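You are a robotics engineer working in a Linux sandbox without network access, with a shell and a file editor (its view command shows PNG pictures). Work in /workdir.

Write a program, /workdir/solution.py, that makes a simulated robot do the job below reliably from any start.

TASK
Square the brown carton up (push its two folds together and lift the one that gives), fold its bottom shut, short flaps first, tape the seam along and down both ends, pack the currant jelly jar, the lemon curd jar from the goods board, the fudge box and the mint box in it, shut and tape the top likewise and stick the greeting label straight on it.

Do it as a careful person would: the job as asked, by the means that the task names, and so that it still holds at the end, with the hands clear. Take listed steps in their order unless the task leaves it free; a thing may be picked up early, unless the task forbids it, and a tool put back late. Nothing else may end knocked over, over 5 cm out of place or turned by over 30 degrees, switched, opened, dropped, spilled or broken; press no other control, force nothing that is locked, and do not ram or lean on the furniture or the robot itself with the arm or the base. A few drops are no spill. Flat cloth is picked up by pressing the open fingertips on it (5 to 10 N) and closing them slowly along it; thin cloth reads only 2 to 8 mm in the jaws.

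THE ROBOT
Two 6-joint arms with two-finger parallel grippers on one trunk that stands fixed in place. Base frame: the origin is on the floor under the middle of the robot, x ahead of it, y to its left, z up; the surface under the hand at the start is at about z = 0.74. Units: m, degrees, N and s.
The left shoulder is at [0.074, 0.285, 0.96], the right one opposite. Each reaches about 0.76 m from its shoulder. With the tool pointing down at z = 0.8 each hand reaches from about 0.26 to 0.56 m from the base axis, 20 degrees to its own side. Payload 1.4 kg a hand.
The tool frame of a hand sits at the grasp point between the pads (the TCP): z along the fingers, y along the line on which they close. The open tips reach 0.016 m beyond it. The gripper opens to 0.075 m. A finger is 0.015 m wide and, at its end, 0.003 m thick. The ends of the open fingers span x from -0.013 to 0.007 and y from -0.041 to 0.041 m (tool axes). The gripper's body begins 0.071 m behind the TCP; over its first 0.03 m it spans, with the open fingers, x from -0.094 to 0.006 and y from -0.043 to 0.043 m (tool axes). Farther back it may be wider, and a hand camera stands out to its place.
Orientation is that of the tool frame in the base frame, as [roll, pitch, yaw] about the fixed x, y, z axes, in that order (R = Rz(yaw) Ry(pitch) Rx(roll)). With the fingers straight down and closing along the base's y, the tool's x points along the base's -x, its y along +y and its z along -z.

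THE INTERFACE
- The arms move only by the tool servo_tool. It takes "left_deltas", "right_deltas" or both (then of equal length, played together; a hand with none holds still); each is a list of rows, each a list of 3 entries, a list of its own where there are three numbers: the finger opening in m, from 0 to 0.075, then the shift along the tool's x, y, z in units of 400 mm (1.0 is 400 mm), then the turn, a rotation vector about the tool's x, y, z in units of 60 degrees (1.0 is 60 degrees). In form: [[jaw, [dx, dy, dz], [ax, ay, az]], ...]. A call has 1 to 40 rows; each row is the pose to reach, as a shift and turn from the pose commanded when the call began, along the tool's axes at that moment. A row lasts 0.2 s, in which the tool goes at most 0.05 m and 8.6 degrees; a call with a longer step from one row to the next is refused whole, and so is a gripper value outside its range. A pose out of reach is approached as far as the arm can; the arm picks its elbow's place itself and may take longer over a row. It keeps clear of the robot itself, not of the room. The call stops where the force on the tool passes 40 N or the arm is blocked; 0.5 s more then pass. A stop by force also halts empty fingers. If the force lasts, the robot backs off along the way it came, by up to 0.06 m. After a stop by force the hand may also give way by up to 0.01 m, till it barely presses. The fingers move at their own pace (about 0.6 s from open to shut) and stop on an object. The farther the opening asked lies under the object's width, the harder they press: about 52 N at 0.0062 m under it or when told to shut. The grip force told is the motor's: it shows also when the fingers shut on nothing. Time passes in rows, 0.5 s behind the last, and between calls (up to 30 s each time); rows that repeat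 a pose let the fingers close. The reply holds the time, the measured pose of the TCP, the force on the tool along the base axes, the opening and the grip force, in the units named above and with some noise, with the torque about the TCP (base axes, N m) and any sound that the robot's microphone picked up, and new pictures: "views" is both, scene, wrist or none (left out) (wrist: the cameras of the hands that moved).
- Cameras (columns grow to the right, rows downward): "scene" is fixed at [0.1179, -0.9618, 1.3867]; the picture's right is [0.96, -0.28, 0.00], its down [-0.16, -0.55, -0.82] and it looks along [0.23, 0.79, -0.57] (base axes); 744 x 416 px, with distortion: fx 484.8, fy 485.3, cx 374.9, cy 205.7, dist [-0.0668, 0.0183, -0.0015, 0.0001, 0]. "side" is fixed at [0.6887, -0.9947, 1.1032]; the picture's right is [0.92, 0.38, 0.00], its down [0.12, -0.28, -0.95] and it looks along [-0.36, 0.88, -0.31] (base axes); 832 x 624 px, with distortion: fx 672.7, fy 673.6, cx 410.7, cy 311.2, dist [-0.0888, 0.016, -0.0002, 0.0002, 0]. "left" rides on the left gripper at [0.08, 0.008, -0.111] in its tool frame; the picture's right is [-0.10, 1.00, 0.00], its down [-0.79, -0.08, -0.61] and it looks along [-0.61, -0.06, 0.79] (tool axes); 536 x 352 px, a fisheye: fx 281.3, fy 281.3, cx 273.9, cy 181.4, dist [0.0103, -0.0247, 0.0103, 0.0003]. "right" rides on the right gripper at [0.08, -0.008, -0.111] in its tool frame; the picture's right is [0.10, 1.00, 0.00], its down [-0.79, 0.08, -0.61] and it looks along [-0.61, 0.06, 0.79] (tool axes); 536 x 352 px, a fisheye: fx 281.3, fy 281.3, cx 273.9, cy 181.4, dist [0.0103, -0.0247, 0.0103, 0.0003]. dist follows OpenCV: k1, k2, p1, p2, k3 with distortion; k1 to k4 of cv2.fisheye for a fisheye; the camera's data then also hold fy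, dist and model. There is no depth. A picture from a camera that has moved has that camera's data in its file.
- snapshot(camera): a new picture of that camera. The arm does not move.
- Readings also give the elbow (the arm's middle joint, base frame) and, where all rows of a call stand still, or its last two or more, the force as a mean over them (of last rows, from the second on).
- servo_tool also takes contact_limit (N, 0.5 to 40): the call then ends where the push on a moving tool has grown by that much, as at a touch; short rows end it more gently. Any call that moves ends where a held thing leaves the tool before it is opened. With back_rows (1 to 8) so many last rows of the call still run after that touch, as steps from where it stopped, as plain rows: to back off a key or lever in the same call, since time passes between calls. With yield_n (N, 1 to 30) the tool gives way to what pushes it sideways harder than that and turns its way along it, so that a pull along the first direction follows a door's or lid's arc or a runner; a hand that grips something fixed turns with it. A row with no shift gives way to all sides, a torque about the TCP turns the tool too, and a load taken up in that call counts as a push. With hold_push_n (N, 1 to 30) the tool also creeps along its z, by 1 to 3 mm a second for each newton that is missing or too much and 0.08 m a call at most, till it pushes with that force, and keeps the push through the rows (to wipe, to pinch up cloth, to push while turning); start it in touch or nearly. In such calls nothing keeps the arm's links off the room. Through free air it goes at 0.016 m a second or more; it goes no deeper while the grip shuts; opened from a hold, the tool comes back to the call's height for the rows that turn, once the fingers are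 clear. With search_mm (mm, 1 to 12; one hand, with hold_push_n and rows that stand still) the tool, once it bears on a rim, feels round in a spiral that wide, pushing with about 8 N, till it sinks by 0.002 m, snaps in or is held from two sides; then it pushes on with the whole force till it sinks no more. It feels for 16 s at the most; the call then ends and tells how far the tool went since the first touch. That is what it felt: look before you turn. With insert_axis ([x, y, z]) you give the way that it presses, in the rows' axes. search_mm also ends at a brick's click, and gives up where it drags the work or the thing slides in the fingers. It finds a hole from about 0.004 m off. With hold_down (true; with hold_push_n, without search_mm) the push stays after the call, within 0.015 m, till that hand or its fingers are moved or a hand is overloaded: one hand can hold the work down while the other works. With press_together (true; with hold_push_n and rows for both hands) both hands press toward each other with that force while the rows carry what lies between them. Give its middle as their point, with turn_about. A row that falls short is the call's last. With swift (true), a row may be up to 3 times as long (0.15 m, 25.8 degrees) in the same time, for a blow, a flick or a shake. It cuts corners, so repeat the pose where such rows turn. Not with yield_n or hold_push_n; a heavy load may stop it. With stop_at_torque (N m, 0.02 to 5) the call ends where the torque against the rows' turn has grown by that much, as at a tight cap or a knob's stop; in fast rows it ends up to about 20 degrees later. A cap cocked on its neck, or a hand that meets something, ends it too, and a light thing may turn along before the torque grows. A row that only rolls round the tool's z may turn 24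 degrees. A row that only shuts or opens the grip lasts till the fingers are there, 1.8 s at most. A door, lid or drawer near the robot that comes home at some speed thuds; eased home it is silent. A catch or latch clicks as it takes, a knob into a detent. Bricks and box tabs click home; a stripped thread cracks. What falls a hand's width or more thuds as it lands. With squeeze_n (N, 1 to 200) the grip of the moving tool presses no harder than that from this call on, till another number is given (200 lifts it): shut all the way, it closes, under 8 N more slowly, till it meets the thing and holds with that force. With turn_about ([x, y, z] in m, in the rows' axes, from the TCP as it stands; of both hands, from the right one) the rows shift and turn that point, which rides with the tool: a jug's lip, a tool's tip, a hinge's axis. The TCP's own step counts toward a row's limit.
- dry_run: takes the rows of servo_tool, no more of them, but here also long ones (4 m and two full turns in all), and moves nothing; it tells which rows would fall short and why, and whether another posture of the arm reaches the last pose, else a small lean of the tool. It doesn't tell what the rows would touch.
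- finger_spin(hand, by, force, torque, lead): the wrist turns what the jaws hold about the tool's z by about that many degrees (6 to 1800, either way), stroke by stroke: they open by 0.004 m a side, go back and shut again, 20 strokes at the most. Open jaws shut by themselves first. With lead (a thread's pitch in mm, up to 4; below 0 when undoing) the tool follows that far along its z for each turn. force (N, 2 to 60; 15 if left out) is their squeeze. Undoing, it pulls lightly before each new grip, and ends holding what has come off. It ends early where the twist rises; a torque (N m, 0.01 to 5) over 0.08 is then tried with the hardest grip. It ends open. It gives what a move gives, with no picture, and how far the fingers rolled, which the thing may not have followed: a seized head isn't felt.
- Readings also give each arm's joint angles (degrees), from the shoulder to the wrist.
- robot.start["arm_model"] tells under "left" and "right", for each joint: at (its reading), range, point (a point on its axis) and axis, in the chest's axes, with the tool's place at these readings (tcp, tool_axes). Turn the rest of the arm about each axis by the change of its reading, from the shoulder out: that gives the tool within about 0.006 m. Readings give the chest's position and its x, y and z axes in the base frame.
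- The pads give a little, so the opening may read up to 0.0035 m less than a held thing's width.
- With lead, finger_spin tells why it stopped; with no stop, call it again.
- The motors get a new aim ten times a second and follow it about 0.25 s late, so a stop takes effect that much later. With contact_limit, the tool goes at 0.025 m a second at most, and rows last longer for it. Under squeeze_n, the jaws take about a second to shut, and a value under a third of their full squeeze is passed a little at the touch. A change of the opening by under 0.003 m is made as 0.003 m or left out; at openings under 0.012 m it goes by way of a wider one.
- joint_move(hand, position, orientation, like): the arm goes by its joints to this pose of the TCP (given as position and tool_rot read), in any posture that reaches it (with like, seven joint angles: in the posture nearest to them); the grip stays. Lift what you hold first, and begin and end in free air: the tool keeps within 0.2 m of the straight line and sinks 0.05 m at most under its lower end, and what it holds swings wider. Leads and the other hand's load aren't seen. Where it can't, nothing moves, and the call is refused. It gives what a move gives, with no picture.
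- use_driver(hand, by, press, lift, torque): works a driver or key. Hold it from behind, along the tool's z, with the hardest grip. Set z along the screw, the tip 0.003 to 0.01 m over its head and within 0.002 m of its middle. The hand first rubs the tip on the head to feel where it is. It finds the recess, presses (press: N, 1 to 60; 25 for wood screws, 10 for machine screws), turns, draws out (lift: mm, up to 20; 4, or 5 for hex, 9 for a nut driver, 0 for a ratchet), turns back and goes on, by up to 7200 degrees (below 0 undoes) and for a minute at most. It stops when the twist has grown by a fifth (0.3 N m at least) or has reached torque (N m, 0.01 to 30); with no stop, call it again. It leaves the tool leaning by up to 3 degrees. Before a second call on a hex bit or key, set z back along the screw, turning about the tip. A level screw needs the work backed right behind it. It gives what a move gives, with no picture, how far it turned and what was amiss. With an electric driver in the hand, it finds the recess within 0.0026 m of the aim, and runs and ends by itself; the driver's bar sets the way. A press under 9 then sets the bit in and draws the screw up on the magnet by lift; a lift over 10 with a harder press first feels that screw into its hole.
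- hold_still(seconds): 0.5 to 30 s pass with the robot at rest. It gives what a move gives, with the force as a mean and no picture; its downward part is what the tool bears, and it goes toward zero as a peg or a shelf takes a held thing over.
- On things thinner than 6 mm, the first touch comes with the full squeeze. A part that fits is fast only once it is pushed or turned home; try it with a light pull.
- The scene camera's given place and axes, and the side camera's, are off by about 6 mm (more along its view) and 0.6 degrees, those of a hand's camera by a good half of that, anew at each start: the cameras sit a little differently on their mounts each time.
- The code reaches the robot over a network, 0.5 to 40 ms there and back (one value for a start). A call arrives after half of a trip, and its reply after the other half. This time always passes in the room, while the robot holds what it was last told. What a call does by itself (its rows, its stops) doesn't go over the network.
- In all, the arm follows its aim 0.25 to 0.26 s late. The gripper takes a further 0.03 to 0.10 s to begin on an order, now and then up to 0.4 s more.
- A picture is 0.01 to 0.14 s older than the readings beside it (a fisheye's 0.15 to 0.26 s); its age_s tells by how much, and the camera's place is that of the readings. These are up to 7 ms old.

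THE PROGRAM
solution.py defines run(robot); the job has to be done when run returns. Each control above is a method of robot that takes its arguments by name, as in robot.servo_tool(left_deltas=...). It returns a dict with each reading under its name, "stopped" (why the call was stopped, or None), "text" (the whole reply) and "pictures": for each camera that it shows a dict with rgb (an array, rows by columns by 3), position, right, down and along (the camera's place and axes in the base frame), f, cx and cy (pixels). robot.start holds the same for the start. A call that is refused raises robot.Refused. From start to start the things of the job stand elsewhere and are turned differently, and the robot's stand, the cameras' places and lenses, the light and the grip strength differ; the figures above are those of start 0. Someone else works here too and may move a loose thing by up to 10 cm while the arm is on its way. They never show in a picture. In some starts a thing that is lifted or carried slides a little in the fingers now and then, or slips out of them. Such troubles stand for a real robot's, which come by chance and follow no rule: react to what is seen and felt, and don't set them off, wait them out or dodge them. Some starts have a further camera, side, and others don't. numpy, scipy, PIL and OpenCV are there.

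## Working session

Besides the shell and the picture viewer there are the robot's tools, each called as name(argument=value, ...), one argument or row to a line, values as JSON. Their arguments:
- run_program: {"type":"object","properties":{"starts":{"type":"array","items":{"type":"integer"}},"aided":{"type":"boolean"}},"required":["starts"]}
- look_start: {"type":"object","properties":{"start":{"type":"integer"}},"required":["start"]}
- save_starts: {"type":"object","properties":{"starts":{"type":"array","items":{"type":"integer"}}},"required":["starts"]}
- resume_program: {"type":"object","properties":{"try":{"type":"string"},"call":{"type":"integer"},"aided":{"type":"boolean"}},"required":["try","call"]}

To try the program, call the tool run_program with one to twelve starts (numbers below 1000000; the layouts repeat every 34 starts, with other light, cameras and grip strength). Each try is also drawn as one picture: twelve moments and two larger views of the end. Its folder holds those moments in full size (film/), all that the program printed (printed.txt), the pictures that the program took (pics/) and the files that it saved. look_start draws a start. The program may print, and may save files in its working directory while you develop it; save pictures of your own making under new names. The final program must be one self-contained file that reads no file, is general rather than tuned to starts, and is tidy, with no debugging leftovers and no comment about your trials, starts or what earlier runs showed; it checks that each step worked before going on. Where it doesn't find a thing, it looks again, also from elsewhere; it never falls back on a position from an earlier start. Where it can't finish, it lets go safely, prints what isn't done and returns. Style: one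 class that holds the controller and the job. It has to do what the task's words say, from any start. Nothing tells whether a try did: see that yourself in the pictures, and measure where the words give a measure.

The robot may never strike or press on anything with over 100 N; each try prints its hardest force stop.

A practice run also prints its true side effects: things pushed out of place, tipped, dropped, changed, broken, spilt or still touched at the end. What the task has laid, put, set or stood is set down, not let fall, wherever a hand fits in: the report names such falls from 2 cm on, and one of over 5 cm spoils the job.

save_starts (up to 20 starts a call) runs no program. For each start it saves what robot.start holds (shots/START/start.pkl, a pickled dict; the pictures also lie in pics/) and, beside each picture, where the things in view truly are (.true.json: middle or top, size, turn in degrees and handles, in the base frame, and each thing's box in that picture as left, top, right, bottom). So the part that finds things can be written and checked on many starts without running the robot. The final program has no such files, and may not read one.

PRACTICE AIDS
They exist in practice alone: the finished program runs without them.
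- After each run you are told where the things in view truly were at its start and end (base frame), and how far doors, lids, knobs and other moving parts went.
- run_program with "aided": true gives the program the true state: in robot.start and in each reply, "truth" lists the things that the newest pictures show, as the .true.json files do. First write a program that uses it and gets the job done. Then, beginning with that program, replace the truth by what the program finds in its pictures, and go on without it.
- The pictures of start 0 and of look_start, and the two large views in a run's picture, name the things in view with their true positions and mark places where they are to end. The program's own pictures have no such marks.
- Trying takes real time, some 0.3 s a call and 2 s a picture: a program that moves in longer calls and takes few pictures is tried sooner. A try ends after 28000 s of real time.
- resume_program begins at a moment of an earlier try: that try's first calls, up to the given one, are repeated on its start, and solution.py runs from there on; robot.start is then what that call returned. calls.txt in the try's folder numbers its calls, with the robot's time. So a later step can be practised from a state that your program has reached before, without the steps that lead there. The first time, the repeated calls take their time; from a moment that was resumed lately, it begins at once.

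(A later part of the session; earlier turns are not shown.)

```bash
cd /workdir && cat src/00_head.py src/10_kin.py src/20_move.py
```

```text
"""Erect, tape, pack, seal and label a carton with a two-armed robot.

All planning is done in true base coordinates. The joint readings carry constant offsets, which are
measured from overlapping pictures at the outset and are taken out of every reading and command.
"""
import itertools
from types import SimpleNamespace

import cv2
import numpy as np
from scipy.optimize import least_squares
from scipy.spatial.transform import Rotation

HANDS = ("left", "right")
SIDE = {"left": -1.0, "right": 1.0}
TABLE = 0.74
EX, EY, UP = np.eye(3)
DOWN = np.diag([-1.0, 1.0, -1.0])

# The arm: link lengths (m), the forearm's crook, the TCP seen from the wrist's centre, joint ranges.
UPPER_ARM, FOREARM, WRIST, CROOK = 0.264, 0.2522, 0.074, np.radians(13.76)
SHOULDER_OUT, SHOULDER_Z = 0.02, 0.96
WRIST_TO_TCP = np.array([0.044, 0.0, 0.1662])
JOINT_RANGE = np.radians([[-148, 173], [-88, 118], [2, 175], [-88, 88], [2, 178], [-118, 118]])
JOINT_STIFFNESS = np.array([80.0, 80.0, 80.0, 10.0, 10.0, 10.0])
JOINT_FLEX = np.radians([0.0, 0.04, 0.04, 0.45, 0.9, 0.0])
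JOINT_PLAY = np.radians([0.13, 0.04, 0.02, 0.02, 0.04, 0.03])
JOINT_LAG = np.radians([0.17, 0.45, 0.43, 0.33, 0.3, 0.3])
TIP = 0.015
OPEN = 0.075


class Unfinished(Exception):
    """A step did not work and cannot be mended."""


def unit(v):
    v = np.asarray(v, float)
    return v / np.linalg.norm(v, axis=-1, keepdims=True)


def rotation(vector):
    return Rotation.from_rotvec(np.asarray(vector, float)).as_matrix()


def rotvec(matrix):
    return Rotation.from_matrix(matrix).as_rotvec()


def spin(axis, degrees):
    """Rotation about coordinate axis 0, 1 or 2; degrees may be an array."""
    a = np.radians(degrees)
    out = np.zeros(np.shape(a) + (3, 3))
    i, j = (axis + 1) % 3, (axis + 2) % 3
    out[..., axis, axis] = 1
    out[..., i, i] = out[..., j, j] = np.cos(a)
    out[..., j, i] = np.sin(a)
    out[..., i, j] = -np.sin(a)
    return out


def pose(position=(0, 0, 0), matrix=np.eye(3)):
    position, matrix = np.asarray(position, float), np.asarray(matrix, float)
    out = np.zeros(np.broadcast_shapes(position.shape[:-1], matrix.shape[:-2]) + (4, 4))
    out[..., :3, :3], out[..., :3, 3], out[..., 3, 3] = matrix, position, 1
    return out


def inverse(frame):
    return np.linalg.inv(frame)


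def place(frame, points):
    """Points given in a frame, in the frame's parent."""
    return np.asarray(points, float) @ frame[:3, :3].T + frame[:3, 3]


def shifted(frame, by):
    out = np.array(frame)
    out[..., :3, 3] += by
    return out


def blend(a, b, t):
    turn = rotation(rotvec(b[:3, :3] @ a[:3, :3].T) * t)
    return pose(a[:3, 3] + (b[:3, 3] - a[:3, 3]) * t, turn @ a[:3, :3])


def aim(z, x):
    """Tool axes with the fingers along z and the flat side as near to x as that allows."""
    z = unit(z)
    y = unit(np.cross(z, x))
    return np.stack([np.cross(y, z), y, np.broadcast_to(z, y.shape)], -1)


def attitude(yaw=0.0, pitch=0.0, roll=0.0, lean=0.0):
    """Tool axes: fingers down, pitched toward the heading yaw, leaned sideways, rolled about themselves."""
    return spin(2, yaw) @ spin(1, -np.asarray(pitch)) @ spin(0, lean) @ DOWN @ spin(2, roll)


def tip_at(point, axes):
    """Tool pose that has the fingertips at a point."""
    return pose(np.asarray(point, float) - TIP * axes[..., 2], axes)


def heading(v):
    return np.degrees(np.arctan2(v[1], v[0]))


def wrap(degrees, period=360.0):
    return (degrees + period / 2) % period - period / 2


def block(frame, size, rounding=0.0):
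    """An obstacle: a box about a frame, its upright edges rounded."""
    return SimpleNamespace(frame=frame, half=np.asarray(size, float) / 2, rounding=rounding)


class CartonPacker:
    """The controller and the job."""

    def __init__(self, robot):
        self.robot = robot
        self.reply = robot.start
        self.base = {h: np.array([0.06, -0.3 * SIDE[h], 0.0]) for h in HANDS}
        self.offset = {h: np.zeros(6) for h in HANDS}
        self.stand = {h: np.eye(4) for h in HANDS}
        self.load = {h: None for h in HANDS}
        self.sense = {h: np.zeros(6) for h in HANDS}
        self.push = {h: np.zeros(3) for h in HANDS}
        self.bearing = {h: TIP * UP for h in HANDS}
        self.sent = {h: self.read_pose(h) for h in HANDS}
        self.goal = {h: self.joints(h) for h in HANDS}
        self.trim = {h: np.zeros(6) for h in HANDS}
        self.jaw = {h: OPEN for h in HANDS}
        self.mount = {}
        self.fixed = {}
        self.obstacles = {
            "table": block(pose([0.6, 0, TABLE - 0.1]), [0.9, 2.0, 0.2]),
            "plate": block(pose([0.04, 0, 0.851]), [0.24, 0.98, 0.052]),
            "mast": block(pose([0.0, 0, 1.3]), [0.07, 0.07, 0.9], 0.035),
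        }

    # ------------------------------------------------------------------ kinematics

    def chain(self, hand, q):
        """Tool pose, joint places and joint axes for joint angles of any leading shape."""
        q = np.asarray(q, float)
        side, d = SIDE[hand], np.degrees(q)
        turn = spin(2, side * d[..., 0])
        out, across = turn[..., 0], turn[..., 1]

        def link(length, angle):
            return length * (np.sin(angle)[..., None] * out + np.cos(angle)[..., None] * UP)

        shoulder = self.base[hand] + SHOULDER_OUT * out + SHOULDER_Z * UP
        elbow = shoulder + link(UPPER_ARM, q[..., 1])
        wrist = elbow + link(FOREARM, q[..., 1] + q[..., 2] - CROOK)
        centre = wrist + link(WRIST, q[..., 1:4].sum(-1))
        pitched = turn @ spin(1, d[..., 1:4].sum(-1) - 180)
        axes = pitched @ spin(0, side * (90 - d[..., 4])) @ DOWN @ spin(2, side * d[..., 5])
        places = np.stack([shoulder - SHOULDER_OUT * out, shoulder, elbow, wrist, centre, centre], -2)
        turns = np.stack([side * turn[..., 2], across, across, across, -side * pitched[..., 0], side * axes[..., 2]], -2)
        stand = self.stand[hand]
        return stand @ pose(centre + axes @ WRIST_TO_TCP, axes), place(stand, places), turns @ stand[:3, :3].T

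    def forward(self, hand, q):
        return self.chain(hand, q)[0]

    def solve(self, hand, tool):
        """Joint angles for tool poses, and how far (degrees) they stay inside their ranges."""
        tool = inverse(self.stand[hand]) @ tool
        side, axes = SIDE[hand], tool[..., :3, :3]
        centre = tool[..., :3, 3] - axes @ WRIST_TO_TCP - self.base[hand]
        azimuth = np.arctan2(centre[..., 1], centre[..., 0])
        local = np.swapaxes(spin(2, np.degrees(azimuth)), -1, -2) @ axes
        q5 = np.arccos(np.clip(side * local[..., 1, 2], -1, 1))
        pitch = np.arctan2(local[..., 0, 2], local[..., 2, 2]) % (2 * np.pi)
        r = np.hypot(centre[..., 0], centre[..., 1]) - SHOULDER_OUT - WRIST * np.sin(pitch)
        z = centre[..., 2] - SHOULDER_Z - WRIST * np.cos(pitch)
        cosine = (r * r + z * z - UPPER_ARM ** 2 - FOREARM ** 2) / (2 * UPPER_ARM * FOREARM)
        bend = np.arccos(np.clip(cosine, -1, 1))
        q2 = np.arctan2(r, z) - np.arctan2(FOREARM * np.sin(bend), UPPER_ARM + FOREARM * np.cos(bend))
        rest = spin(1, np.degrees(pitch) - 180) @ spin(0, side * (90 - np.degrees(q5))) @ DOWN
        roll = np.swapaxes(rest, -1, -2) @ local
        q6 = side * np.arctan2(roll[..., 1, 0], roll[..., 0, 0])
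        q = np.stack([side * azimuth, q2, bend + CROOK, pitch - q2 - bend - CROOK, q5, q6], -1)
        read = q - self.offset[hand]
        low = np.maximum(JOINT_RANGE[:, 0], np.radians([-148, -88, 30, -88, 12, -118]))
        high = np.minimum(JOINT_RANGE[:, 1], np.radians([173, 118, 175, 88, 168, 118]))
        margin = np.degrees(np.minimum(read - low, high - read).min(-1))
        return q, margin - 200 * np.maximum(cosine - 1, 0)

    def jacobian(self, hand, q):
        tool, places, turns = self.chain(hand, q)
        return np.vstack([np.cross(turns, tool[:3, 3] - places).T, turns.T])

    def read_pose(self, hand):
        turn = Rotation.from_euler("xyz", self.reply[hand + "_tool_rot"], degrees=True)
        return pose(self.reply[hand + "_position"], turn.as_matrix())

    def joints(self, hand):
        """True joint angles now."""
        read = self.solve(hand, self.stand[hand] @ self.read_pose(hand))[0]
        return read + self.offset[hand] + self.give(hand, read)

    def give(self, hand, q):
        """What the joints yield beyond their motors, to weight and to play."""
        tool, places, turns = self.chain(hand, q)
        weights = [(1.2, (places[1] + places[2]) / 2, 1), (1.0, (places[2] + places[3]) / 2, 2),
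                   (0.6, places[4], 3), (0.8, place(tool, [-0.03, 0, -0.1]), 5)]
        torque = sum(-9.81 * mass * np.cross(turns, centre - places)[:, 2] * (np.arange(6) <= last)
                     for mass, centre, last in weights)
        return JOINT_FLEX * (torque - self.burden(hand, q)) - JOINT_PLAY * self.sense[hand]

    def burden(self, hand, q):
        """Joint torques that bear the hand's load and make its push."""
        tool, places, turns = self.chain(hand, q)
        forces = [(self.push[hand], self.bearing[hand])]
        if self.load[hand] is not None:
            forces.append((9.81 * self.load[hand].mass * UP, self.load[hand].centre))
        return sum(np.cross(turns, place(tool, point) - places) @ force for force, point in forces)

    def tool(self, hand):
        """True tool pose now."""
        return self.forward(hand, self.joints(hand))

    def aimed(self, hand):
        """The tool pose last asked for."""
        return self.forward(hand, self.goal[hand])

    def width(self, hand):
        return self.reply[hand + "_width"]

    # ------------------------------------------------------------------ clearance

    @staticmethod
    def hand_balls(jaw):
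        """Balls (x, y, z, radius in tool axes) that cover the gripper; the fingertips come first."""
        finger = [(0, 0.0015, 0.012, 0.003), (-0.004, 0.0015, 0.004, 0.004), (0.002, 0.002, -0.008, 0.004),
                  (-0.018, 0.002, -0.008, 0.004), (0, 0.003, -0.022, 0.006), (-0.015, 0.003, -0.022, 0.006),
                  (-0.031, 0.003, -0.022, 0.006)]
        finger += [(x, 0.009, -0.04, 0.009) for x in (-0.003, -0.025, -0.047)]
        finger += [(x, 0.019, -0.058, 0.01) for x in np.linspace(-0.004, -0.084, 5)]
        balls = [(x, s * (jaw / 2 + y), z, r) for x, y, z, r in finger for s in (-1, 1)]
        balls += [(x, y, -0.07, 0.012) for x in np.linspace(-0.006, -0.082, 4) for y in (-0.032, 0, 0.032)]
        balls += [(-0.085, 0, -0.097, 0.015)] + [(-0.044, 0, z, 0.031) for z in (-0.1, -0.13, -0.16)]
        balls += [(x, 0, -0.122, 0.009) for x in (0, 0.02, 0.04, 0.06)] + [(0.087, 0, -0.12, 0.02)]
        return np.array(balls)

    def arm_balls(self, hand, q, jaw=None, skip=0):
        """Centres and radii of balls that cover the hand, its load and the arm."""
        tool, places, turns = self.chain(hand, q)
        local = self.hand_balls(self.jaw[hand] if jaw is None else jaw)[skip:]
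        if self.load[hand] is not None:
            local = np.vstack([local, self.load[hand].balls])
        centres = np.einsum("...ij,nj->...ni", tool[..., :3, :3], local[:, :3]) + tool[..., None, :3, 3]
        shoulder, elbow, wrist, centre = (places[..., i, :] for i in range(1, 5))
        motor = -SIDE[hand] * turns[..., 4, :]
        arm = [(centre + 0.045 * motor, 0.036), (centre + 0.068 * motor, 0.035), (wrist, 0.045),
               ((wrist + centre) / 2, 0.035), ((shoulder + elbow) / 2, 0.04)]
        arm += [(elbow + (wrist - elbow) * t, 0.05) for t in (0, 0.25, 0.5, 0.75)]
        return (np.concatenate([centres, np.stack([p for p, _ in arm], -2)], -2),
                np.r_[local[:, 3], [r for _, r in arm]])

    @staticmethod
    def distance(points, box):
        p = np.abs((points - box.frame[:3, 3]) @ box.frame[:3, :3]) - box.half
        flat = p[..., :2] + box.rounding
        flat = np.linalg.norm(np.maximum(flat, 0), axis=-1) + np.minimum(flat.max(-1), 0) - box.rounding
        return np.hypot(np.maximum(flat, 0), np.maximum(p[..., 2], 0)) + np.minimum(np.maximum(flat, p[..., 2]), 0)

    def clearance(self, hand, q, jaw=None, skip=0, ignore=(), other=True, extra=()):
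        """Least distance of an arm from the obstacles and the other arm; skip leaves out the first balls."""
        centres, radii = self.arm_balls(hand, q, jaw, skip)
        boxes = [box for name, box in self.obstacles.items() if not name.startswith(tuple(ignore))]
        gap = np.min([(self.distance(centres, box) - radii).min(-1) for box in boxes + list(extra)], 0)
        if other is not False:
            mate = HANDS[1 - HANDS.index(hand)]
            theirs, sizes = self.arm_balls(mate, self.goal[mate] if other is True else other, skip=14)
            big, large = radii > 0.009, sizes > 0.009
            apart = np.linalg.norm(centres[..., big, None, :] - theirs[..., None, large, :], axis=-1)
            gap = np.minimum(gap, (apart - radii[big, None] - sizes[large]).min((-1, -2)) - 0.01)
        return gap

    def choose(self, hand, tools, cost=0.0, enough=0.02, **options):
        """Index and worth (m of clearance, roughly) of the best of several pose sequences [option, step]."""
        q, margin = self.solve(hand, tools)
        margin = margin.min(-1)
        jump = np.degrees(np.abs(np.diff(q, axis=1)).max((1, 2))) if q.shape[1] > 1 else 0 * margin
        worth = np.minimum(margin - 10, 0) * 0.0015 - cost - (margin < 1.5) - (jump > 120)
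        best, best_worth = int(np.argmax(worth)), -np.inf
        order = np.argsort(-worth)
        for start in range(0, len(order), 40):
            part = order[start:start + 40]
            if worth[part[0]] + enough <= best_worth:
                break
            total = worth[part] + np.minimum(self.clearance(hand, q[part], **options).min(-1), enough)
            if total.max() > best_worth:
                best, best_worth = int(part[np.argmax(total)]), total.max()
        return best, best_worth + np.broadcast_to(cost, worth.shape)[best]

    def route(self, hand, target, **options):
        """Joint-space corners of a clear way from the present goal to the target joints."""
        start = self.goal[hand]
        ends = self.clearance(hand, np.array([start, target]), **options)
        rng = np.random.default_rng(0)

        def shortfall(corners):
            q = np.vstack([np.linspace(a, b, int(np.abs(b - a).max() / 0.05) + 2) for a, b in zip(corners, corners[1:])])
            tips = self.forward(hand, q)[:, :3, 3]
            want = np.minimum.reduce([np.full(len(q), 0.025),
                                      ends[0] - 0.001 + 0.2 * np.linalg.norm(tips - tips[0], axis=1),
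                                      ends[1] - 0.001 + 0.2 * np.linalg.norm(tips - tips[-1], axis=1)])
            return (want - self.clearance(hand, q, **options)).max()

        def backed_off(q, back, up):
            tool = self.forward(hand, q)
            moved, margin = self.solve(hand, shifted(tool, up * UP - back * tool[:3, 2]))
            return moved if margin > 1 else q

        def candidates():
            yield [start, target]
            steps = [(0, 0.04), (0.04, 0), (0.03, 0.08), (0.1, 0), (0.04, 0.15), (0.06, 0.24)]
            for a, b in sorted(itertools.product(steps, steps), key=lambda ab: sum(ab[0]) + sum(ab[1])):
                yield [start, backed_off(start, *a), backed_off(target, *b), target]
            for _ in range(500):
                first, last = (backed_off(q, *steps[rng.integers(len(steps))]) for q in (start, target))
                via = first + (last - first) * rng.uniform(0, 1, 6) + rng.normal(0, 0.3, 6) - [0, 0.3, 0, 0, 0, 0]
                if self.solve(hand, self.forward(hand, via))[1] > 4:
                    yield [start, first, via, last, target]

        best = (np.inf, None)
        for corners in candidates():
            best = min(best, (shortfall(corners), corners), key=lambda found: found[0])
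            if best[0] <= 0:
                break
        if best[0] > 0.015:
            raise Unfinished(f"the {hand} arm has no clear way")
        return best[1]

    # ------------------------------------------------------------------ motion

    def command(self, hand, q):
        """The pose to send so that the soft arm comes to rest at the true joint angles q."""
        q = (q - self.offset[hand] - self.give(hand, q) + self.trim[hand] + JOINT_LAG * self.sense[hand]
             + self.burden(hand, q) / JOINT_STIFFNESS)
        q = np.clip(q, JOINT_RANGE[:, 0] + 0.01, JOINT_RANGE[:, 1] - 0.01)
        return inverse(self.stand[hand]) @ self.forward(hand, q)

    def play(self, paths, hold=0, push=None, **options):
        """Run joint paths of equal length, a row for each entry; False if the robot stopped short.

        push gives for each hand the force (N) that it is to exert by the end, or a list of forces along the way.
        """
        rows = {}
        for hand, path in paths.items():
            rows[hand], last = [], self.goal[hand]
            forces = np.vstack([self.push[hand], (push or {}).get(hand, self.push[hand])])
            for k, q in enumerate(list(path) + [path[-1]] * hold):
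                at = (len(forces) - 1) * (k + 1) / len(path)
                self.push[hand] = np.array([np.interp(at, np.arange(len(forces)), part) for part in forces.T])
                self.sense[hand] = np.clip(self.sense[hand] + (q - last) / JOINT_LAG, -1, 1)
                rows[hand].append(self.command(hand, q))
                last = q
        if not self.send(rows, **options):
            return False
        for hand, path in paths.items():
            self.goal[hand] = path[-1]
        return True

    def send(self, rows, **options):
        rows = self.thinned(rows)
        count = len(next(iter(rows.values())))
        size = -(-count // -(-count // 40))
        for first in range(0, count, size):
            deltas = {}
            for hand, poses in rows.items():
                local = inverse(self.sent[hand]) @ np.array(poses[first:first + size])
                deltas[hand + "_deltas"] = [
                    [float(self.jaw[hand]), (t[:3, 3] / 0.4).tolist(), (np.degrees(rotvec(t[:3, :3])) / 60).tolist()]
                    for t in local]
            self.reply = self.robot.servo_tool(**deltas, **options)
            if self.reply["stopped"] or "out of reach" in self.reply["text"]:
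                self.resync(HANDS if self.reply["stopped"] else rows)
                return False
            for hand in rows:
                self.sent[hand] = rows[hand][first:first + size][-1]
        return True

    def thinned(self, rows):
        """The same rows with more put in wherever a step is longer than the robot takes."""
        out = {hand: [] for hand in rows}
        last = {hand: self.sent[hand] for hand in rows}
        for step in zip(*rows.values()):
            step = dict(zip(rows, step))
            count = max(self.row_count(last[hand], step[hand], 0.245, 42) for hand in rows)
            for hand in rows:
                out[hand] += [blend(last[hand], step[hand], (i + 1) / count) for i in range(count)]
            last = step
        return out

    @staticmethod
    def row_count(a, b, speed, turn_speed):
        shift = np.linalg.norm(b[:3, 3] - a[:3, 3]) / speed
        turn = np.degrees(np.linalg.norm(rotvec(b[:3, :3] @ a[:3, :3].T))) / turn_speed
        return max(1, int(np.ceil(max(shift, turn) / 0.2 - 1e-6)))

    def resync(self, hands):
        """After a stop the robot's aim is about where the arm stands."""
        for hand in hands:
            self.push[hand] = np.zeros(3)
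            self.sent[hand], self.goal[hand] = self.read_pose(hand), self.joints(hand)
            self.trim[hand], self.sense[hand] = np.zeros(6), np.zeros(6)

    def line(self, left=None, right=None, speed=0.1, turn_speed=35, **options):
        """Move through tool poses in straight pieces; given both, the hands keep in step."""
        stops = {h: np.reshape(p, (-1, 4, 4)) for h, p in zip(HANDS, (left, right)) if p is not None}
        paths, last = {h: [] for h in stops}, {h: self.aimed(h) for h in stops}
        for step in zip(*stops.values()):
            step = dict(zip(stops, step))
            count = max(self.row_count(last[h], step[h], speed, turn_speed) for h in stops)
            for h in stops:
                q, margin = self.solve(h, np.array([blend(last[h], step[h], (i + 1) / count) for i in range(count)]))
                if margin.min() < -6:
                    raise Unfinished(f"a place is out of the {h} arm's reach")
                paths[h] += list(q)
            last = step
        return self.play(paths, **options)

    def sweep(self, corners, speed=0.22, **options):
        """Move one or both arms through joint-space corners."""
        paths = {}
        for hand, points in corners.items():
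            q = np.vstack([np.linspace(a, b, 30)[1:] for a, b in zip(points, points[1:])])
            q = np.vstack([points[0], q])
            tools = self.forward(hand, q)
            shift = np.linalg.norm(np.diff(tools[:, :3, 3], axis=0), axis=1) / speed
            turn = np.linalg.norm(rotvec(tools[1:, :3, :3] @ np.swapaxes(tools[:-1, :3, :3], 1, 2)), axis=1) / 0.68
            paths[hand] = (q, np.r_[0, np.cumsum(np.maximum(shift, turn) + 1e-9)])
        count = int(max(clock[-1] for _, clock in paths.values()) / 0.2) + 1
        return self.play({hand: np.array([np.interp(np.linspace(0, clock[-1], count + 1)[1:], clock, q[:, j])
                                          for j in range(6)]).T for hand, (q, clock) in paths.items()}, **options)

    def go(self, hand, tool, jaw=None, speed=0.22, hold=0, **options):
        """Bring a hand to a pose by a way that keeps clear of all obstacles."""
        target, margin = self.solve(hand, tool)
        if margin < -2:
            raise Unfinished(f"a place is out of the {hand} arm's reach")
        widest = self.jaw[hand] if jaw is None else max(jaw, self.jaw[hand])
        corners = self.route(hand, target, jaw=widest, **options)
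        self.jaw[hand] = self.jaw[hand] if jaw is None else jaw
        self.trim[hand] = np.zeros(6)
        if not self.sweep({hand: corners}, speed, hold=hold):
            raise Unfinished(f"the {hand} arm was stopped on its way")

    def settle(self, *hands, within=0.002, tries=2):
        """Shake the joints' friction out of free hands until they stand where they were asked to."""
        for attempt in range(tries):
            off = [h for h in hands if np.linalg.norm(self.miss(h)) > within]
            if not off:
                return
            rows = {}
            for hand in off:
                self.trim[hand] += 0.6 * (self.goal[hand] - self.joints(hand)) * (attempt > 0)
                way = np.where(self.sense[hand] < 0, -1, 1)
                self.sense[hand] = np.zeros(6)
                rows[hand] = [self.command(hand, self.goal[hand] - size * way * JOINT_LAG)
                              for size in (2.3, -2.3, 1.8, -1.5, 1.2, -1.0, 0)]
            self.send(rows)

    def lean(self, rows=4, **push):
        """Let standing hands exert forces."""
        return self.play({hand: [self.goal[hand]] * rows for hand in push}, push=push)

    def miss(self, hand):
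        """How far the tool stands from where it was asked to."""
        return self.tool(hand)[:3, 3] - self.aimed(hand)[:3, 3]

    def grip(self, hand, jaw, rows=4, **options):
        self.jaw[hand] = jaw
        self.play({hand: [self.goal[hand]]}, hold=rows - 1, **options)
        return self.width(hand)
```

```bash
cd /workdir && cat src/30_cam.py src/40_cal.py src/99_tail.py dev/exp.py dev/dry.py dev/show.py
```

```text
    # ------------------------------------------------------------------ cameras

    def view(self, name, picture):
        """A picture with its lens and its true pose as far as that is known."""
        axes = np.array([picture["right"], picture["down"], picture["along"]]).T
        given = pose(picture["position"], Rotation.from_matrix(axes).as_matrix())
        view = SimpleNamespace(
            name=name, rgb=picture["rgb"], fisheye=picture.get("model") == "fisheye",
            focal=np.array([picture["f"], picture.get("fy", picture["f"])]),
            centre=np.array([picture["cx"], picture["cy"]]), lens=np.array(picture.get("dist", [0] * 5), float),
            read={h: self.joints(h) - self.offset[h] for h in HANDS}, jaw={h: self.width(h) for h in HANDS})
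        if name in HANDS:
            self.mount.setdefault(name, inverse(self.read_pose(name)) @ given)
        else:
            self.fixed.setdefault(name, given)
        return self.located(view)

    def located(self, view):
        name = view.name
        if name in HANDS:
            view.frame = self.forward(name, view.read[name] + self.offset[name]) @ self.mount[name]
        else:
            view.frame = self.fixed[name]
        return view

    def snap(self, name):
        return self.view(name, self.robot.snapshot(camera=name)["pictures"][name])

    @staticmethod
    def project(view, points):
        """Pixels of base-frame points."""
        p = (np.asarray(points, float) - view.frame[:3, 3]) @ view.frame[:3, :3]
        k = view.lens
        if view.fisheye:
            r = np.hypot(p[..., 0], p[..., 1]) + 1e-12
            t = np.minimum(np.arctan2(r, p[..., 2]), 1.5)
            xy = p[..., :2] * (t * np.polyval([k[3], k[2], k[1], k[0], 1], t * t) / r)[..., None]
        else:
            x, y = np.moveaxis(p[..., :2] / np.maximum(p[..., 2:], 1e-3), -1, 0)
            r2 = np.minimum(x * x + y * y, 2)
            gain = np.polyval([k[4], k[1], k[0], 1], r2)
            xy = np.stack([x * gain + 2 * k[2] * x * y + k[3] * (r2 + 2 * x * x),
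                           y * gain + k[2] * (r2 + 2 * y * y) + 2 * k[3] * x * y], -1)
        return xy * view.focal + view.centre

    @staticmethod
    def rays(view, pixels):
        """Base-frame directions of pixels."""
        matrix = np.array([[view.focal[0], 0, view.centre[0]], [0, view.focal[1], view.centre[1]], [0, 0, 1]])
        undistort = cv2.fisheye.undistortPoints if view.fisheye else cv2.undistortPoints
        xy = undistort(np.asarray(pixels, float).reshape(-1, 1, 2), matrix, view.lens).reshape(-1, 2)
        return unit(np.c_[xy, np.ones(len(xy))]) @ view.frame[:3, :3].T

    def on_level(self, view, pixels, z):
        """Where the rays of pixels meet the level z."""
        rays = self.rays(view, pixels)
        return view.frame[:3, 3] + rays * ((z - view.frame[2, 3]) / np.minimum(rays[:, 2], -1e-3))[:, None]

    def unhidden(self, view):
        """Mask of the pixels that show neither the robot's arms nor the lens's dark corners."""
        mask = np.ones(view.rgb.shape[:2], np.uint8)
        for hand in HANDS:
            load, self.load[hand] = self.load[hand], None
            centres, radii = self.arm_balls(hand, view.read[hand] + self.offset[hand], view.jaw[hand])
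            self.load[hand] = load
            away = centres - view.frame[:3, 3]
            far = np.linalg.norm(away, axis=1)
            seen = (away @ view.frame[:3, 2] > 0.25 * far) & (far > 0.075)
            grow = 0.004 if hand == view.name else 0.012
            for (u, v), r in zip(self.project(view, centres[seen]), (1.25 * radii[seen] + grow) / far[seen]):
                cv2.circle(mask, (int(u), int(v)), int(r * view.focal[0]), 0, -1)
        if view.fisheye:
            v, u = np.indices(mask.shape)
            mask[np.hypot(u - view.centre[0], v - view.centre[1]) > 1.03 * view.focal[0]] = 0
        return mask

    def resample(self, view, points, image=None):
        """The picture's values at a grid of base-frame points, and where these are in plain view."""
        if not hasattr(view, "mask"):
            view.mask = self.unhidden(view)
        uv = self.project(view, points).astype(np.float32)
        ahead = (points - view.frame[:3, 3]) @ view.frame[:3, 2] > 0.01
        values = cv2.remap(view.rgb if image is None else image, uv[..., 0], uv[..., 1], cv2.INTER_LINEAR,
                           borderMode=cv2.BORDER_REPLICATE)
        return values, (cv2.remap(view.mask, uv[..., 0], uv[..., 1], cv2.INTER_NEAREST) > 0) & ahead

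    @staticmethod
    def grid(frame, x_range, y_range, step):
        """Points of a frame's xy plane; rows run along its x, columns along its y."""
        x, y = np.meshgrid(np.arange(*x_range, step), np.arange(*y_range, step), indexing="ij")
        return place(frame, np.stack([x, y, 0 * x], -1))

    # ------------------------------------------------------------------ calibration

    def features(self, view):
        """Corner features of a picture as taken and as flattened onto the table: (rays, descriptors) each."""
        grey = cv2.cvtColor(view.rgb, cv2.COLOR_RGB2GRAY)
        sift, step = cv2.SIFT_create(1500, contrastThreshold=0.02), 0.0015
        points = self.grid(pose(TABLE * UP), (0.15, 1.0), (-0.8, 0.5), step)
        flat, seen = self.resample(view, points, grey)
        seen &= unit(points - view.frame[:3, 3])[..., 2] < -0.45
        flat = np.log(flat.astype(np.float32) + 15)
        flat = cv2.GaussianBlur(flat, (0, 0), 0.8) - cv2.GaussianBlur(flat, (0, 0), 8)
        flat = np.clip(128 + 45 * flat / (np.sqrt(cv2.GaussianBlur(flat * flat, (0, 0), 12)) + 0.01), 0, 255)
        found = []
        for image, mask in ((grey, view.mask), (flat.astype(np.uint8), seen.astype(np.uint8))):
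            keys, descriptors = sift.detectAndCompute(image, cv2.erode(mask, np.ones((7, 7))))
            if len(keys) < 3:
                found.append(None)
                continue
            uv = np.array([key.pt for key in keys]) - 0.25
            rays = self.rays(view, uv) if image is grey else unit(
                points[0, 0] + np.c_[uv[:, 1], uv[:, 0], 0 * uv[:, 0]] * step - view.frame[:3, 3])
            found.append((rays @ view.frame[:3, :3], descriptors))
        return found

    def matches(self, views):
        """Indices of two views and the two rays, in camera axes, for every feature they share."""
        features, matcher, rows = [self.features(view) for view in views], cv2.BFMatcher(), []
        for i, j in itertools.combinations(range(len(views)), 2):
            if np.linalg.norm(views[i].frame[:3, 3] - views[j].frame[:3, 3]) < 0.02:
                continue
            for a, b in zip(features[i], features[j]):
                if a is not None and b is not None:
                    rows += [(i, j, *a[0][m.queryIdx], *b[0][m.trainIdx])
                             for m, second in matcher.knnMatch(a[1], b[1], k=2) if m.distance < 0.7 * second.distance]
        rows = np.array(rows).reshape(-1, 8)
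        return rows[:, 0].astype(int), rows[:, 1].astype(int), rows[:, 2:5], rows[:, 5:]

    def calibrate(self, views, found=None):
        """Fit joint offsets, camera mounts and the fixed cameras' poses to what the pictures share."""
        first, second, rays_a, rays_b = found or self.matches(views)
        names = list(self.fixed)
        mount, fixed = dict(self.mount), dict(self.fixed)
        spread = np.r_[np.tile(np.r_[np.radians([0.8, 0.6, 0.6, 3, 3, 4]), [0.002] * 3, [0.004] * 3], 2),
                       np.tile([0.004, 0.004, 0.008, 0.007, 0.007, 0.007], len(names)),
                       np.tile([0.0007] * 3 + [0.002] * 3, len(views))]

        def adopt(x):
            small = lambda p: pose(p[:3], rotation(p[3:]))
            parts = (x * spread).reshape(-1, 6)
            for k, hand in enumerate(HANDS):
                self.offset[hand], self.mount[hand] = parts[2 * k], mount[hand] @ small(parts[2 * k + 1])
            for name, part in zip(names, parts[4:]):
                self.fixed[name] = fixed[name] @ small(part)
            return np.array([self.located(view).frame @ small(part * (view.name in HANDS))
                             for view, part in zip(views, parts[4 + len(names):])])

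        def gaps(frames):
            """For each match: the angle by which the rays miss each other, and by which they miss the table."""
            a = np.einsum("nij,nj->ni", frames[first, :3, :3], rays_a)
            b = np.einsum("nij,nj->ni", frames[second, :3, :3], rays_b)
            pa, pb = frames[first, :3, 3], frames[second, :3, 3]
            na, nb = np.cross(pb - pa, a), np.cross(pb - pa, b)
            skew = (na * b).sum(1) / np.sqrt((na * na).sum(1) + (nb * nb).sum(1))
            far_a, far_b = ((TABLE - p[:, 2]) / np.minimum(r[:, 2], -0.05) for p, r in ((pa, a), (pb, b)))
            along = unit((pb - pa) * [1, 1, 0] + 1e-9)
            apart = ((pa + a * far_a[:, None] - pb - b * far_b[:, None]) * along).sum(1)
            return skew, apart / np.hypot(far_a / a[:, 2], far_b / b[:, 2]), pa + a * far_a[:, None]

        x = np.zeros(len(spread))
        pair = first * len(views) + second
        for scale in (0.04, 0.03, 0.02, 0.015, 0.01, 0.007, 0.005, 0.003, 0.002, 0.0015, 0.0015, 0.0015):
            frames = adopt(x)
            skew, _, _ = gaps(frames)
            weight = (np.abs(skew) < 5 * scale) / (1 + (skew / scale) ** 2)
            weight /= scale * np.sqrt(1 + np.bincount(pair, weight ** 2)[pair] / 30)
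            slopes = np.array([(gaps(adopt(x + 0.01 * e))[0] - skew) * 100 for e in np.eye(len(x))]).T * weight[:, None]
            x -= np.linalg.solve(slopes.T @ slopes + np.eye(len(x)), slopes.T @ (skew * weight) + x)
        agree = np.abs(gaps(adopt(x))[0]) < 0.003
        return {name: int(sum(agree[(first == k) | (second == k)].sum() for k, view in enumerate(views) if view.name == name))
                for name in list(HANDS) + names}


def run(robot):
    CartonPacker(robot).run()
"development harness: logs calls, checkpoints state, prints truth"
import os,sys,pickle,subprocess
exec(open('/workdir/dev/build.py').read().replace('len(sys.argv)>1','False'))
from packer import *
np.set_printoptions(precision=4,suppress=True,linewidth=170)
class Proxy:
    def __init__(s,robot,n=0): s.r=robot;s.start=robot.start;s.Refused=getattr(robot,'Refused',Exception);s.n=n;s.truth={}
    def __getattr__(s,k):
        if k.startswith('__'):raise AttributeError(k)
        def f(**kw):
            r=getattr(s.r,k)(**kw);s.n+=1
            if r.get('truth'):s.truth={t['name']:t for t in r['truth']}
            ex=[l for l in r['text'].split('\n') if l and not l.startswith(('time','left_','right_','chest','left joints allow','right joints allow','truth','taken','stops so far','stopped in'))]
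            if ex or r['stopped']:print(f'   [{s.n}]',r['stopped'],ex)
            return r
        return f
class Fake:
    def __init__(s,n): s.start=pickle.load(open(f'/workdir/shots/{n}/start.pkl','rb'))
class X(CartonPacker):
    def __init__(s,robot,ck=None):
        super().__init__(Proxy(robot))
        if ck:
            d=pickle.load(open('/workdir/runs/'+ck+'.pkl','rb'));s.robot.n=d.pop('n');s.__dict__.update(d)
        else:
            s.robot.truth={t['name']:t for t in robot.start.get('truth',[])}
    def ck(s,name):
        d={k:v for k,v in s.__dict__.items() if k!='robot'};d['n']=s.robot.n
        pickle.dump(d,open(name+'.pkl','wb'));print('CK',name,'call',s.robot.n,'t',s.reply['time'])
    def rep(s,tag='',hs=HANDS):
        o=f"[{s.robot.n}] {s.reply['time']:.0f}s {tag}"
        for h in hs:
            T=s.tool(h);A=s.aimed(h);t=place(T,[0,0,TIP])
            o+=f" |{h[0]} tip{t.round(3)} e{((t-place(A,[0,0,TIP]))*1000).round(0)} r{np.degrees(rotvec(T[:3,:3]@A[:3,:3].T)).round(0)} F{np.round(s.reply[h+'_ft_force'])} w{s.width(h)*1000:.1f}"
        print(o.replace('. ',' ').replace('.]',']').replace('  ',' ').replace('  ',' '))
    def state(s,c='scene'):
        v=s.snap(c);o=''
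        for n,t in sorted(s.robot.truth.items()):
            if n=='brown carton':o=f"C{t['centre']} yaw{t['yaw']} tilt{t['tilt']} "+o
            elif 'now' in t:o+=' '+''.join(w[0] if w!='back' else 'K' for w in n.split()[2:])+f"={t['now']:.0f}"
            elif 'gun' in n:o+=f" gun{t['centre']} {t['yaw']} {t['tilt']}"
        print('     ',o);return v
    def cheat(s,n):
        import json,glob
        C=pickle.load(open('/workdir/tmp/cheat.pkl','rb'))[n]
        for h in HANDS:s.offset[h],s.stand[h],s.mount[h]=C[h];s.goal[h]=s.joints(h)
        s.fixed={k:C[k] for k in('scene','side')}
        T={}
        for f in glob.glob(f'/workdir/shots/{n}/pics/*.true.json'):T.update({t['name']:t for t in json.load(open(f))['things']})
        for k,t in T.items():
            if 'jar' in k or 'box' in k or 'board' in k:s.obstacles['goods '+k]=block(pose(t['centre'],spin(2,t['yaw'])),t['size'],.027 if 'jar' in k else 0)
        t=T['greeting label'];s.obstacles['feeder']=block(pose(np.r_[t['centre'][:2],.777],spin(2,t['yaw']))@pose([0,.02,0]),[.12,.15,.08])
        c=s.view('scene',s.robot.start['pictures']['scene'])
        hsv=cv2.cvtColor(c.rgb,cv2.COLOR_RGB2HSV);m=(((hsv[...,0]<6)|(hsv[...,0]>174))&(hsv[...,1]>120)).astype(np.uint8)
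        k,l,st,ce=cv2.connectedComponentsWithStats(m);P=[s.on_level(c,ce[i],.795)[0] for i in range(1,k) if st[i,4]>400]
        s.hub=max([p for p in P if p[1]<-.3],key=lambda p:p[0]);s.obstacles['gun']=block(pose(np.r_[s.hub[:2],.77]),[.11,.11,.06],.055)
        s.T=T;return T
    def best(s,h,pts,ok=lambda R:True,cost=lambda R:0,jaw=0,skip=2,**k):
        "orientation that reaches all tip points with most room"
        g=np.array(np.meshgrid(np.arange(-180,180,15),np.arange(0,100,7.5),np.arange(-180,180,10),indexing='ij')).reshape(3,-1)
        R=attitude(*g);R=R[np.broadcast_to(ok(R),len(R))]
        T=np.stack([tip_at(p,R) for p in pts],1);i,wv=s.choose(h,T,cost(R),jaw=jaw,skip=skip,**k)
        print('best',h,'x',R[i][:,0].round(2),'z',R[i][:,2].round(2),round(wv,4),np.degrees(s.solve(h,T[i,0])[0]).round());return R[i]
    def frame(s):
        c=s.robot.truth.get('brown carton',s.T['brown carton']);a=np.radians(c['yaw']);u=np.array([np.cos(a),np.sin(a),0]);return u,np.cross(UP,u),np.r_[c['centre'][:2],.74]
"run solution.py against an ideal robot that follows its commands (no contacts): catches planning errors offline"
import sys;sys.path.insert(0,'/workdir/dev')
from exp import *
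import runpy,os
class Dry(Fake):
    class Refused(Exception):pass
    def __init__(s,n):
        super().__init__(n);s.r=dict(s.start);s.r['stopped']=None;s.r['text']=''
    def servo_tool(s,**k):
        s.r=dict(s.r)
        for h in HANDS:
            rows=k.get(h+'_deltas')
            if not rows:continue
            T=pose(s.r[h+'_position'],Rotation.from_euler('xyz',s.r[h+'_tool_rot'],degrees=True).as_matrix())@pose(np.array(rows[-1][1])*.4,rotation(np.radians(rows[-1][2])*60))
            s.r[h+'_position']=T[:3,3];s.r[h+'_tool_rot']=Rotation.from_matrix(T[:3,:3]).as_euler('xyz',degrees=True);s.r[h+'_width']=rows[-1][0];n=len(rows)
        s.r['time']+=n*.2+.5;return s.r
    def snapshot(s,camera):return s.r
    def hold_still(s,seconds):return s.r
f=sys.argv[2] if len(sys.argv)>2 else '/workdir/solution.py'
os.chdir('/workdir/tmp');runpy.run_path(f)['run'](Dry(int(sys.argv[1])))
"show.py run cols scale cam:idx ... (idx into that camera's pictures, or a call number if 3 digits); optional crop x0,y0,x1,y1 after @"
import sys,glob,cv2
from mont import mont
run=glob.glob(f'/workdir/runs/{sys.argv[1]}*')[0];ims=[];L=[]
for a in sys.argv[4:]:
    a,_,crop=a.partition('@');cam,idx=a.split(':');fs=sorted(glob.glob(f'{run}/pics/*_{cam}.png'),key=lambda f:int(f.split('/')[-1].split('_')[0])) if cam!='film' else sorted(glob.glob(run+'/film/*.png'))
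    if '~' in idx: sel=fs[slice(*[int(k) if k else None for k in idx.split('~')])]
    else: sel=[fs[int(k)] for k in idx.split(',')]
    for f in sel:
        im=cv2.imread(f)
        if crop:x0,y0,x1,y1=map(int,crop.split(','));im=im[y0:y1,x0:x1]
        ims.append((255*(im/255.)**.8).astype('uint8'));L.append(f.split('/')[-1][:-4])
mont(ims,int(sys.argv[2]),'/workdir/tmp/m1.png',float(sys.argv[3]),L)
```

run_program(
  starts=[3],
  aided=true,
)

```text
start 3: the program ran to its end; ended at 33 s after 26 calls; force stops 0; side effects: none; picture: runs/018_start3/film.png
truly, at the start (base frame, m): brown carton middle [0.469, -0.156, 0.742], turned -86.0 degrees; currant jelly jar middle [0.5, 0.061, 0.784], turned 170.0 degrees; brown carton inside top [0.425, -0.159, 0.818], turned -86.0 degrees; lemon curd jar middle [0.411, 0.077, 0.784], turned 170.0 degrees; fudge box middle [0.516, 0.155, 0.769], turned 170.0 degrees; mint box middle [0.427, 0.17, 0.769], turned 170.0 degrees; greeting label middle [0.71, 0.081, 0.815], turned -79.0 degrees; brown carton left bottom flap middle [0.382, -0.132, 0.748], turned to 0.0 degrees (shut 90.0, open 0.0); brown carton front bottom flap middle [0.38, -0.162, 0.742], turned to 0.0 degrees (shut 90.0, open 0.0); brown carton left wall middle [0.467, -0.126, 0.748], turned to 2.0 degrees (shut 90.0, open 0.0); brown carton back bottom flap middle [0.391, -0.312, 0.751], turned to 0.0 degrees (shut 90.0, open 0.0); brown carton right bottom flap middle [0.397, -0.341, 0.744], turned to -0.0 degrees (shut 90.0, open 0.0); brown carton left top flap middle [0.552, -0.12, 0.748], turned to 0.0 degrees (shut 90.0, open 0.0); goods board middle [0.463, 0.115, 0.744], turned 170.0 degrees; brown carton back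 wall middle [0.479, -0.305, 0.751], turned to 178.0 degrees (shut 90.0, open 0.0); brown carton front top flap middle [0.558, -0.15, 0.742], turned to 0.0 degrees (shut 90.0, open 0.0)
truly, at the end (base frame, m): brown carton middle [0.468, -0.14, 0.742], turned -88.0 degrees; currant jelly jar middle [0.5, 0.061, 0.784], turned 170.0 degrees; brown carton inside top [0.423, -0.142, 0.818], turned -88.0 degrees; lemon curd jar middle [0.411, 0.077, 0.784], turned 170.0 degrees; fudge box middle [0.516, 0.155, 0.769], turned 170.0 degrees; mint box middle [0.427, 0.17, 0.769], turned 170.0 degrees; greeting label middle [0.71, 0.081, 0.815], turned -79.0 degrees; brown carton left wall middle [0.467, -0.11, 0.748], turned to 2.0 degrees (shut 90.0, open 0.0); brown carton left bottom flap middle [0.382, -0.113, 0.748], turned to 0.0 degrees (shut 90.0, open 0.0); brown carton right wall middle [0.475, -0.32, 0.744], turned to 2.0 degrees (shut 90.0, open 0.0); brown carton front bottom flap middle [0.379, -0.144, 0.742], turned to 0.0 degrees (shut 90.0, open 0.0); brown carton left top flap middle [0.552, -0.107, 0.748], turned to 0.0 degrees (shut 90.0, open 0.0); brown carton back wall middle [0.474, -0.29, 0.751], turned to 178.0 degrees (shut 90.0, open 0.0); brown carton right bottom flap middle [0.39, -0.323, 0.744], turned to -0.0 degrees (shut 90.0, open 0.0); brown carton right top flap middle [0.56, -0.317, 0.744], turned to -0.0 degrees (shut 90.0, open 0.0); brown carton front top flap middle [0.557, -0.137, 0.742], turned to 0.0 degrees (shut 90.0, open 0.0)
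truly, parts that move: brown carton left bottom flap turns from 90 (shut) to 0 (open) degrees: 0 at the start, 0 to 0 on the way, 0 at the end; brown carton front bottom flap turns from 90 (shut) to 0 (open) degrees: 0 at the start, 0 to 0 on the way, 0 at the end; brown carton left wall turns from 90 (shut) to 0 (open) degrees: 2 at the start, 2 to 2 on the way, 2 at the end; brown carton back bottom flap turns from 90 (shut) to 0 (open) degrees: 0 at the start, 0 to 0 on the way, 0 at the end; brown carton right bottom flap turns from 90 (shut) to 0 (open) degrees: -0 at the start, -0 to -0 on the way, -0 at the end; brown carton left top flap turns from 90 (shut) to 0 (open) degrees: 0 at the start, 0 to 0 on the way, 0 at the end; brown carton back wall turns from 90 (shut) to 0 (open) degrees: 178 at the start, 178 to 178 on the way, 178 at the end; brown carton front top flap turns from 90 (shut) to 0 (open) degrees: 0 at the start, 0 to 0 on the way, 0 at the end
F[-3 3 1] w0.0 |r tip[ 0.486 -0.419 0.752] e[-1 2 -1] r[0 0 0] F[-3 1 1] w0.0
CK touch call 6 t 18.2
[7] 20s 4 |l tip[ 0.46 -0.05 0.749] e[-2 -1 1] r[-0 0 0] F[-2 6 1] w0.0 |r tip[ 0.484 -0.411 0.749] e[-3 1 -4] r[ 0 1 -0] F[ 3 -6 -2] w0.0
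      C[0.469, -0.153, 0.742] yaw-86.0 tilt0  Kbf=0 Kw=178 fbf=0 lbf=0 ltf=0 lw=2 rbf=-0 rtf=-0 rw=2
[9] 21s 8 |l tip[ 0.459 -0.049 0.748] e[-2 -0 0] r[0 0 0] F[-0 7 0] w0.0 |r tip[ 0.484 -0.412 0.749] e[-3 1 -5] r[-0 1 -0] F[ 2 -9 -2] w0.0
      C[0.469, -0.153, 0.742] yaw-86.0 tilt0  Kbf=0 Kw=178 fbf=0 lbf=0 ltf=0 lw=2 rbf=-0 rtf=-0 rw=2
[11] 23s 12 |l tip[ 0.459 -0.049 0.748] e[-3 1 -0] r[1 0 0] F[-4 15 2] w0.0 |r tip[ 0.482 -0.411 0.747] e[-5 1 -7] r[-1 1 -0] F[ 0 -11 -1] w0.0
      C[0.469, -0.153, 0.742] yaw-86.0 tilt0  Kbf=0 Kw=178 fbf=0 lbf=0 ltf=0 lw=2 rbf=-0 rtf=-0 rw=2
[13] 24s 16 |l tip[ 0.458 -0.048 0.747] e[-4 1 -1] r[1 0 0] F[-7 20 1] w0.0 |r tip[ 0.482 -0.412 0.747] e[-5 0 -7] r[-1 1 -0] F[ 4 -17 -3] w0.0
      C[0.469, -0.153, 0.742] yaw-86.0 tilt0  Kbf=0 Kw=178 fbf=0 lbf=0 ltf=0 lw=2 rbf=-0 rtf=-0 rw=2
   [15] stopped in row 4 (left hand): the arm was blocked; the commanded pose is now the measured one []
[15] 26s 20 |l tip[ 0.456 -0.053 0.748] e[-1 -1 -0] r[ 0 0 -0] F[-0 1 0] w0.0 |r tip[ 0.485 -0.414 0.746] e[0 1 0] r[-0 -0 0] F[-1 1 1] w0.0
      C[0.469, -0.155, 0.742] yaw-86.0 tilt0  Kbf=0 Kw=178 fbf=0 lbf=0 ltf=0 lw=2 rbf=-0 rtf=-0 rw=2
   [17] stopped in row 8 (left hand): the arm was blocked; the commanded pose is now the measured one []
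[17] 29s 25 |l tip[ 0.453 -0.053 0.752] e[0 0 0] r[0 0 0] F[-2 2 2] w0.0 |r tip[ 0.478 -0.414 0.745] e[0 0 0] r[0 0 0] F[-2 1 1] w0.0
      C[0.468, -0.155, 0.742] yaw-87.0 tilt0  Kbf=0 Kw=178 fbf=0 lbf=0 ltf=0 lw=2 rbf=-0 rtf=-0 rw=2
[21] 30s 0.005 |l tip[ 0.456 -0.061 0.758] e[ 3 -8 5] r[-3 -0 -1] F[ 0 -0 1] w0.0 |r tip[ 0.478 -0.399 0.753] e[-9 13 -5] r[4 2 1] F[ 1 1 -3] w0.0
      C[0.468, -0.141, 0.742] yaw-88.0 tilt0  Kw=178 fbf=0 ftf=0 lbf=0 ltf=0 lw=2 rbf=-0 rtf=-0 rw=2
[23] 31s 0.012 |l tip[ 0.456 -0.061 0.758] e[ 3 -8 5] r[-3 -0 -1] F[-0 -0 1] w0.0 |r tip[ 0.477 -0.399 0.761] e[-10 14 -4] r[4 2 1] F[ 1 1 -2] w0.0
      C[0.468, -0.14, 0.742] yaw-88.0 tilt0  Kw=178 fbf=0 ftf=0 lbf=0 ltf=0 lw=2 rbf=-0 rtf=-0 rw=2
[25] 33s 0.025 |l tip[ 0.456 -0.061 0.758] e[ 3 -8 5] r[-3 -0 -1] F[ 0 -0 1] w0.0 |r tip[ 0.479 -0.4 0.773] e[-8 13 -5] r[4 2 1] F[ 0 0 -2] w0.0
      C[0.468, -0.14, 0.742] yaw-88.0 tilt0  Kw=178 fbf=0 ftf=0 lbf=0 ltf=0 lw=2 rbf=-0 rtf=-0 rw=2
```

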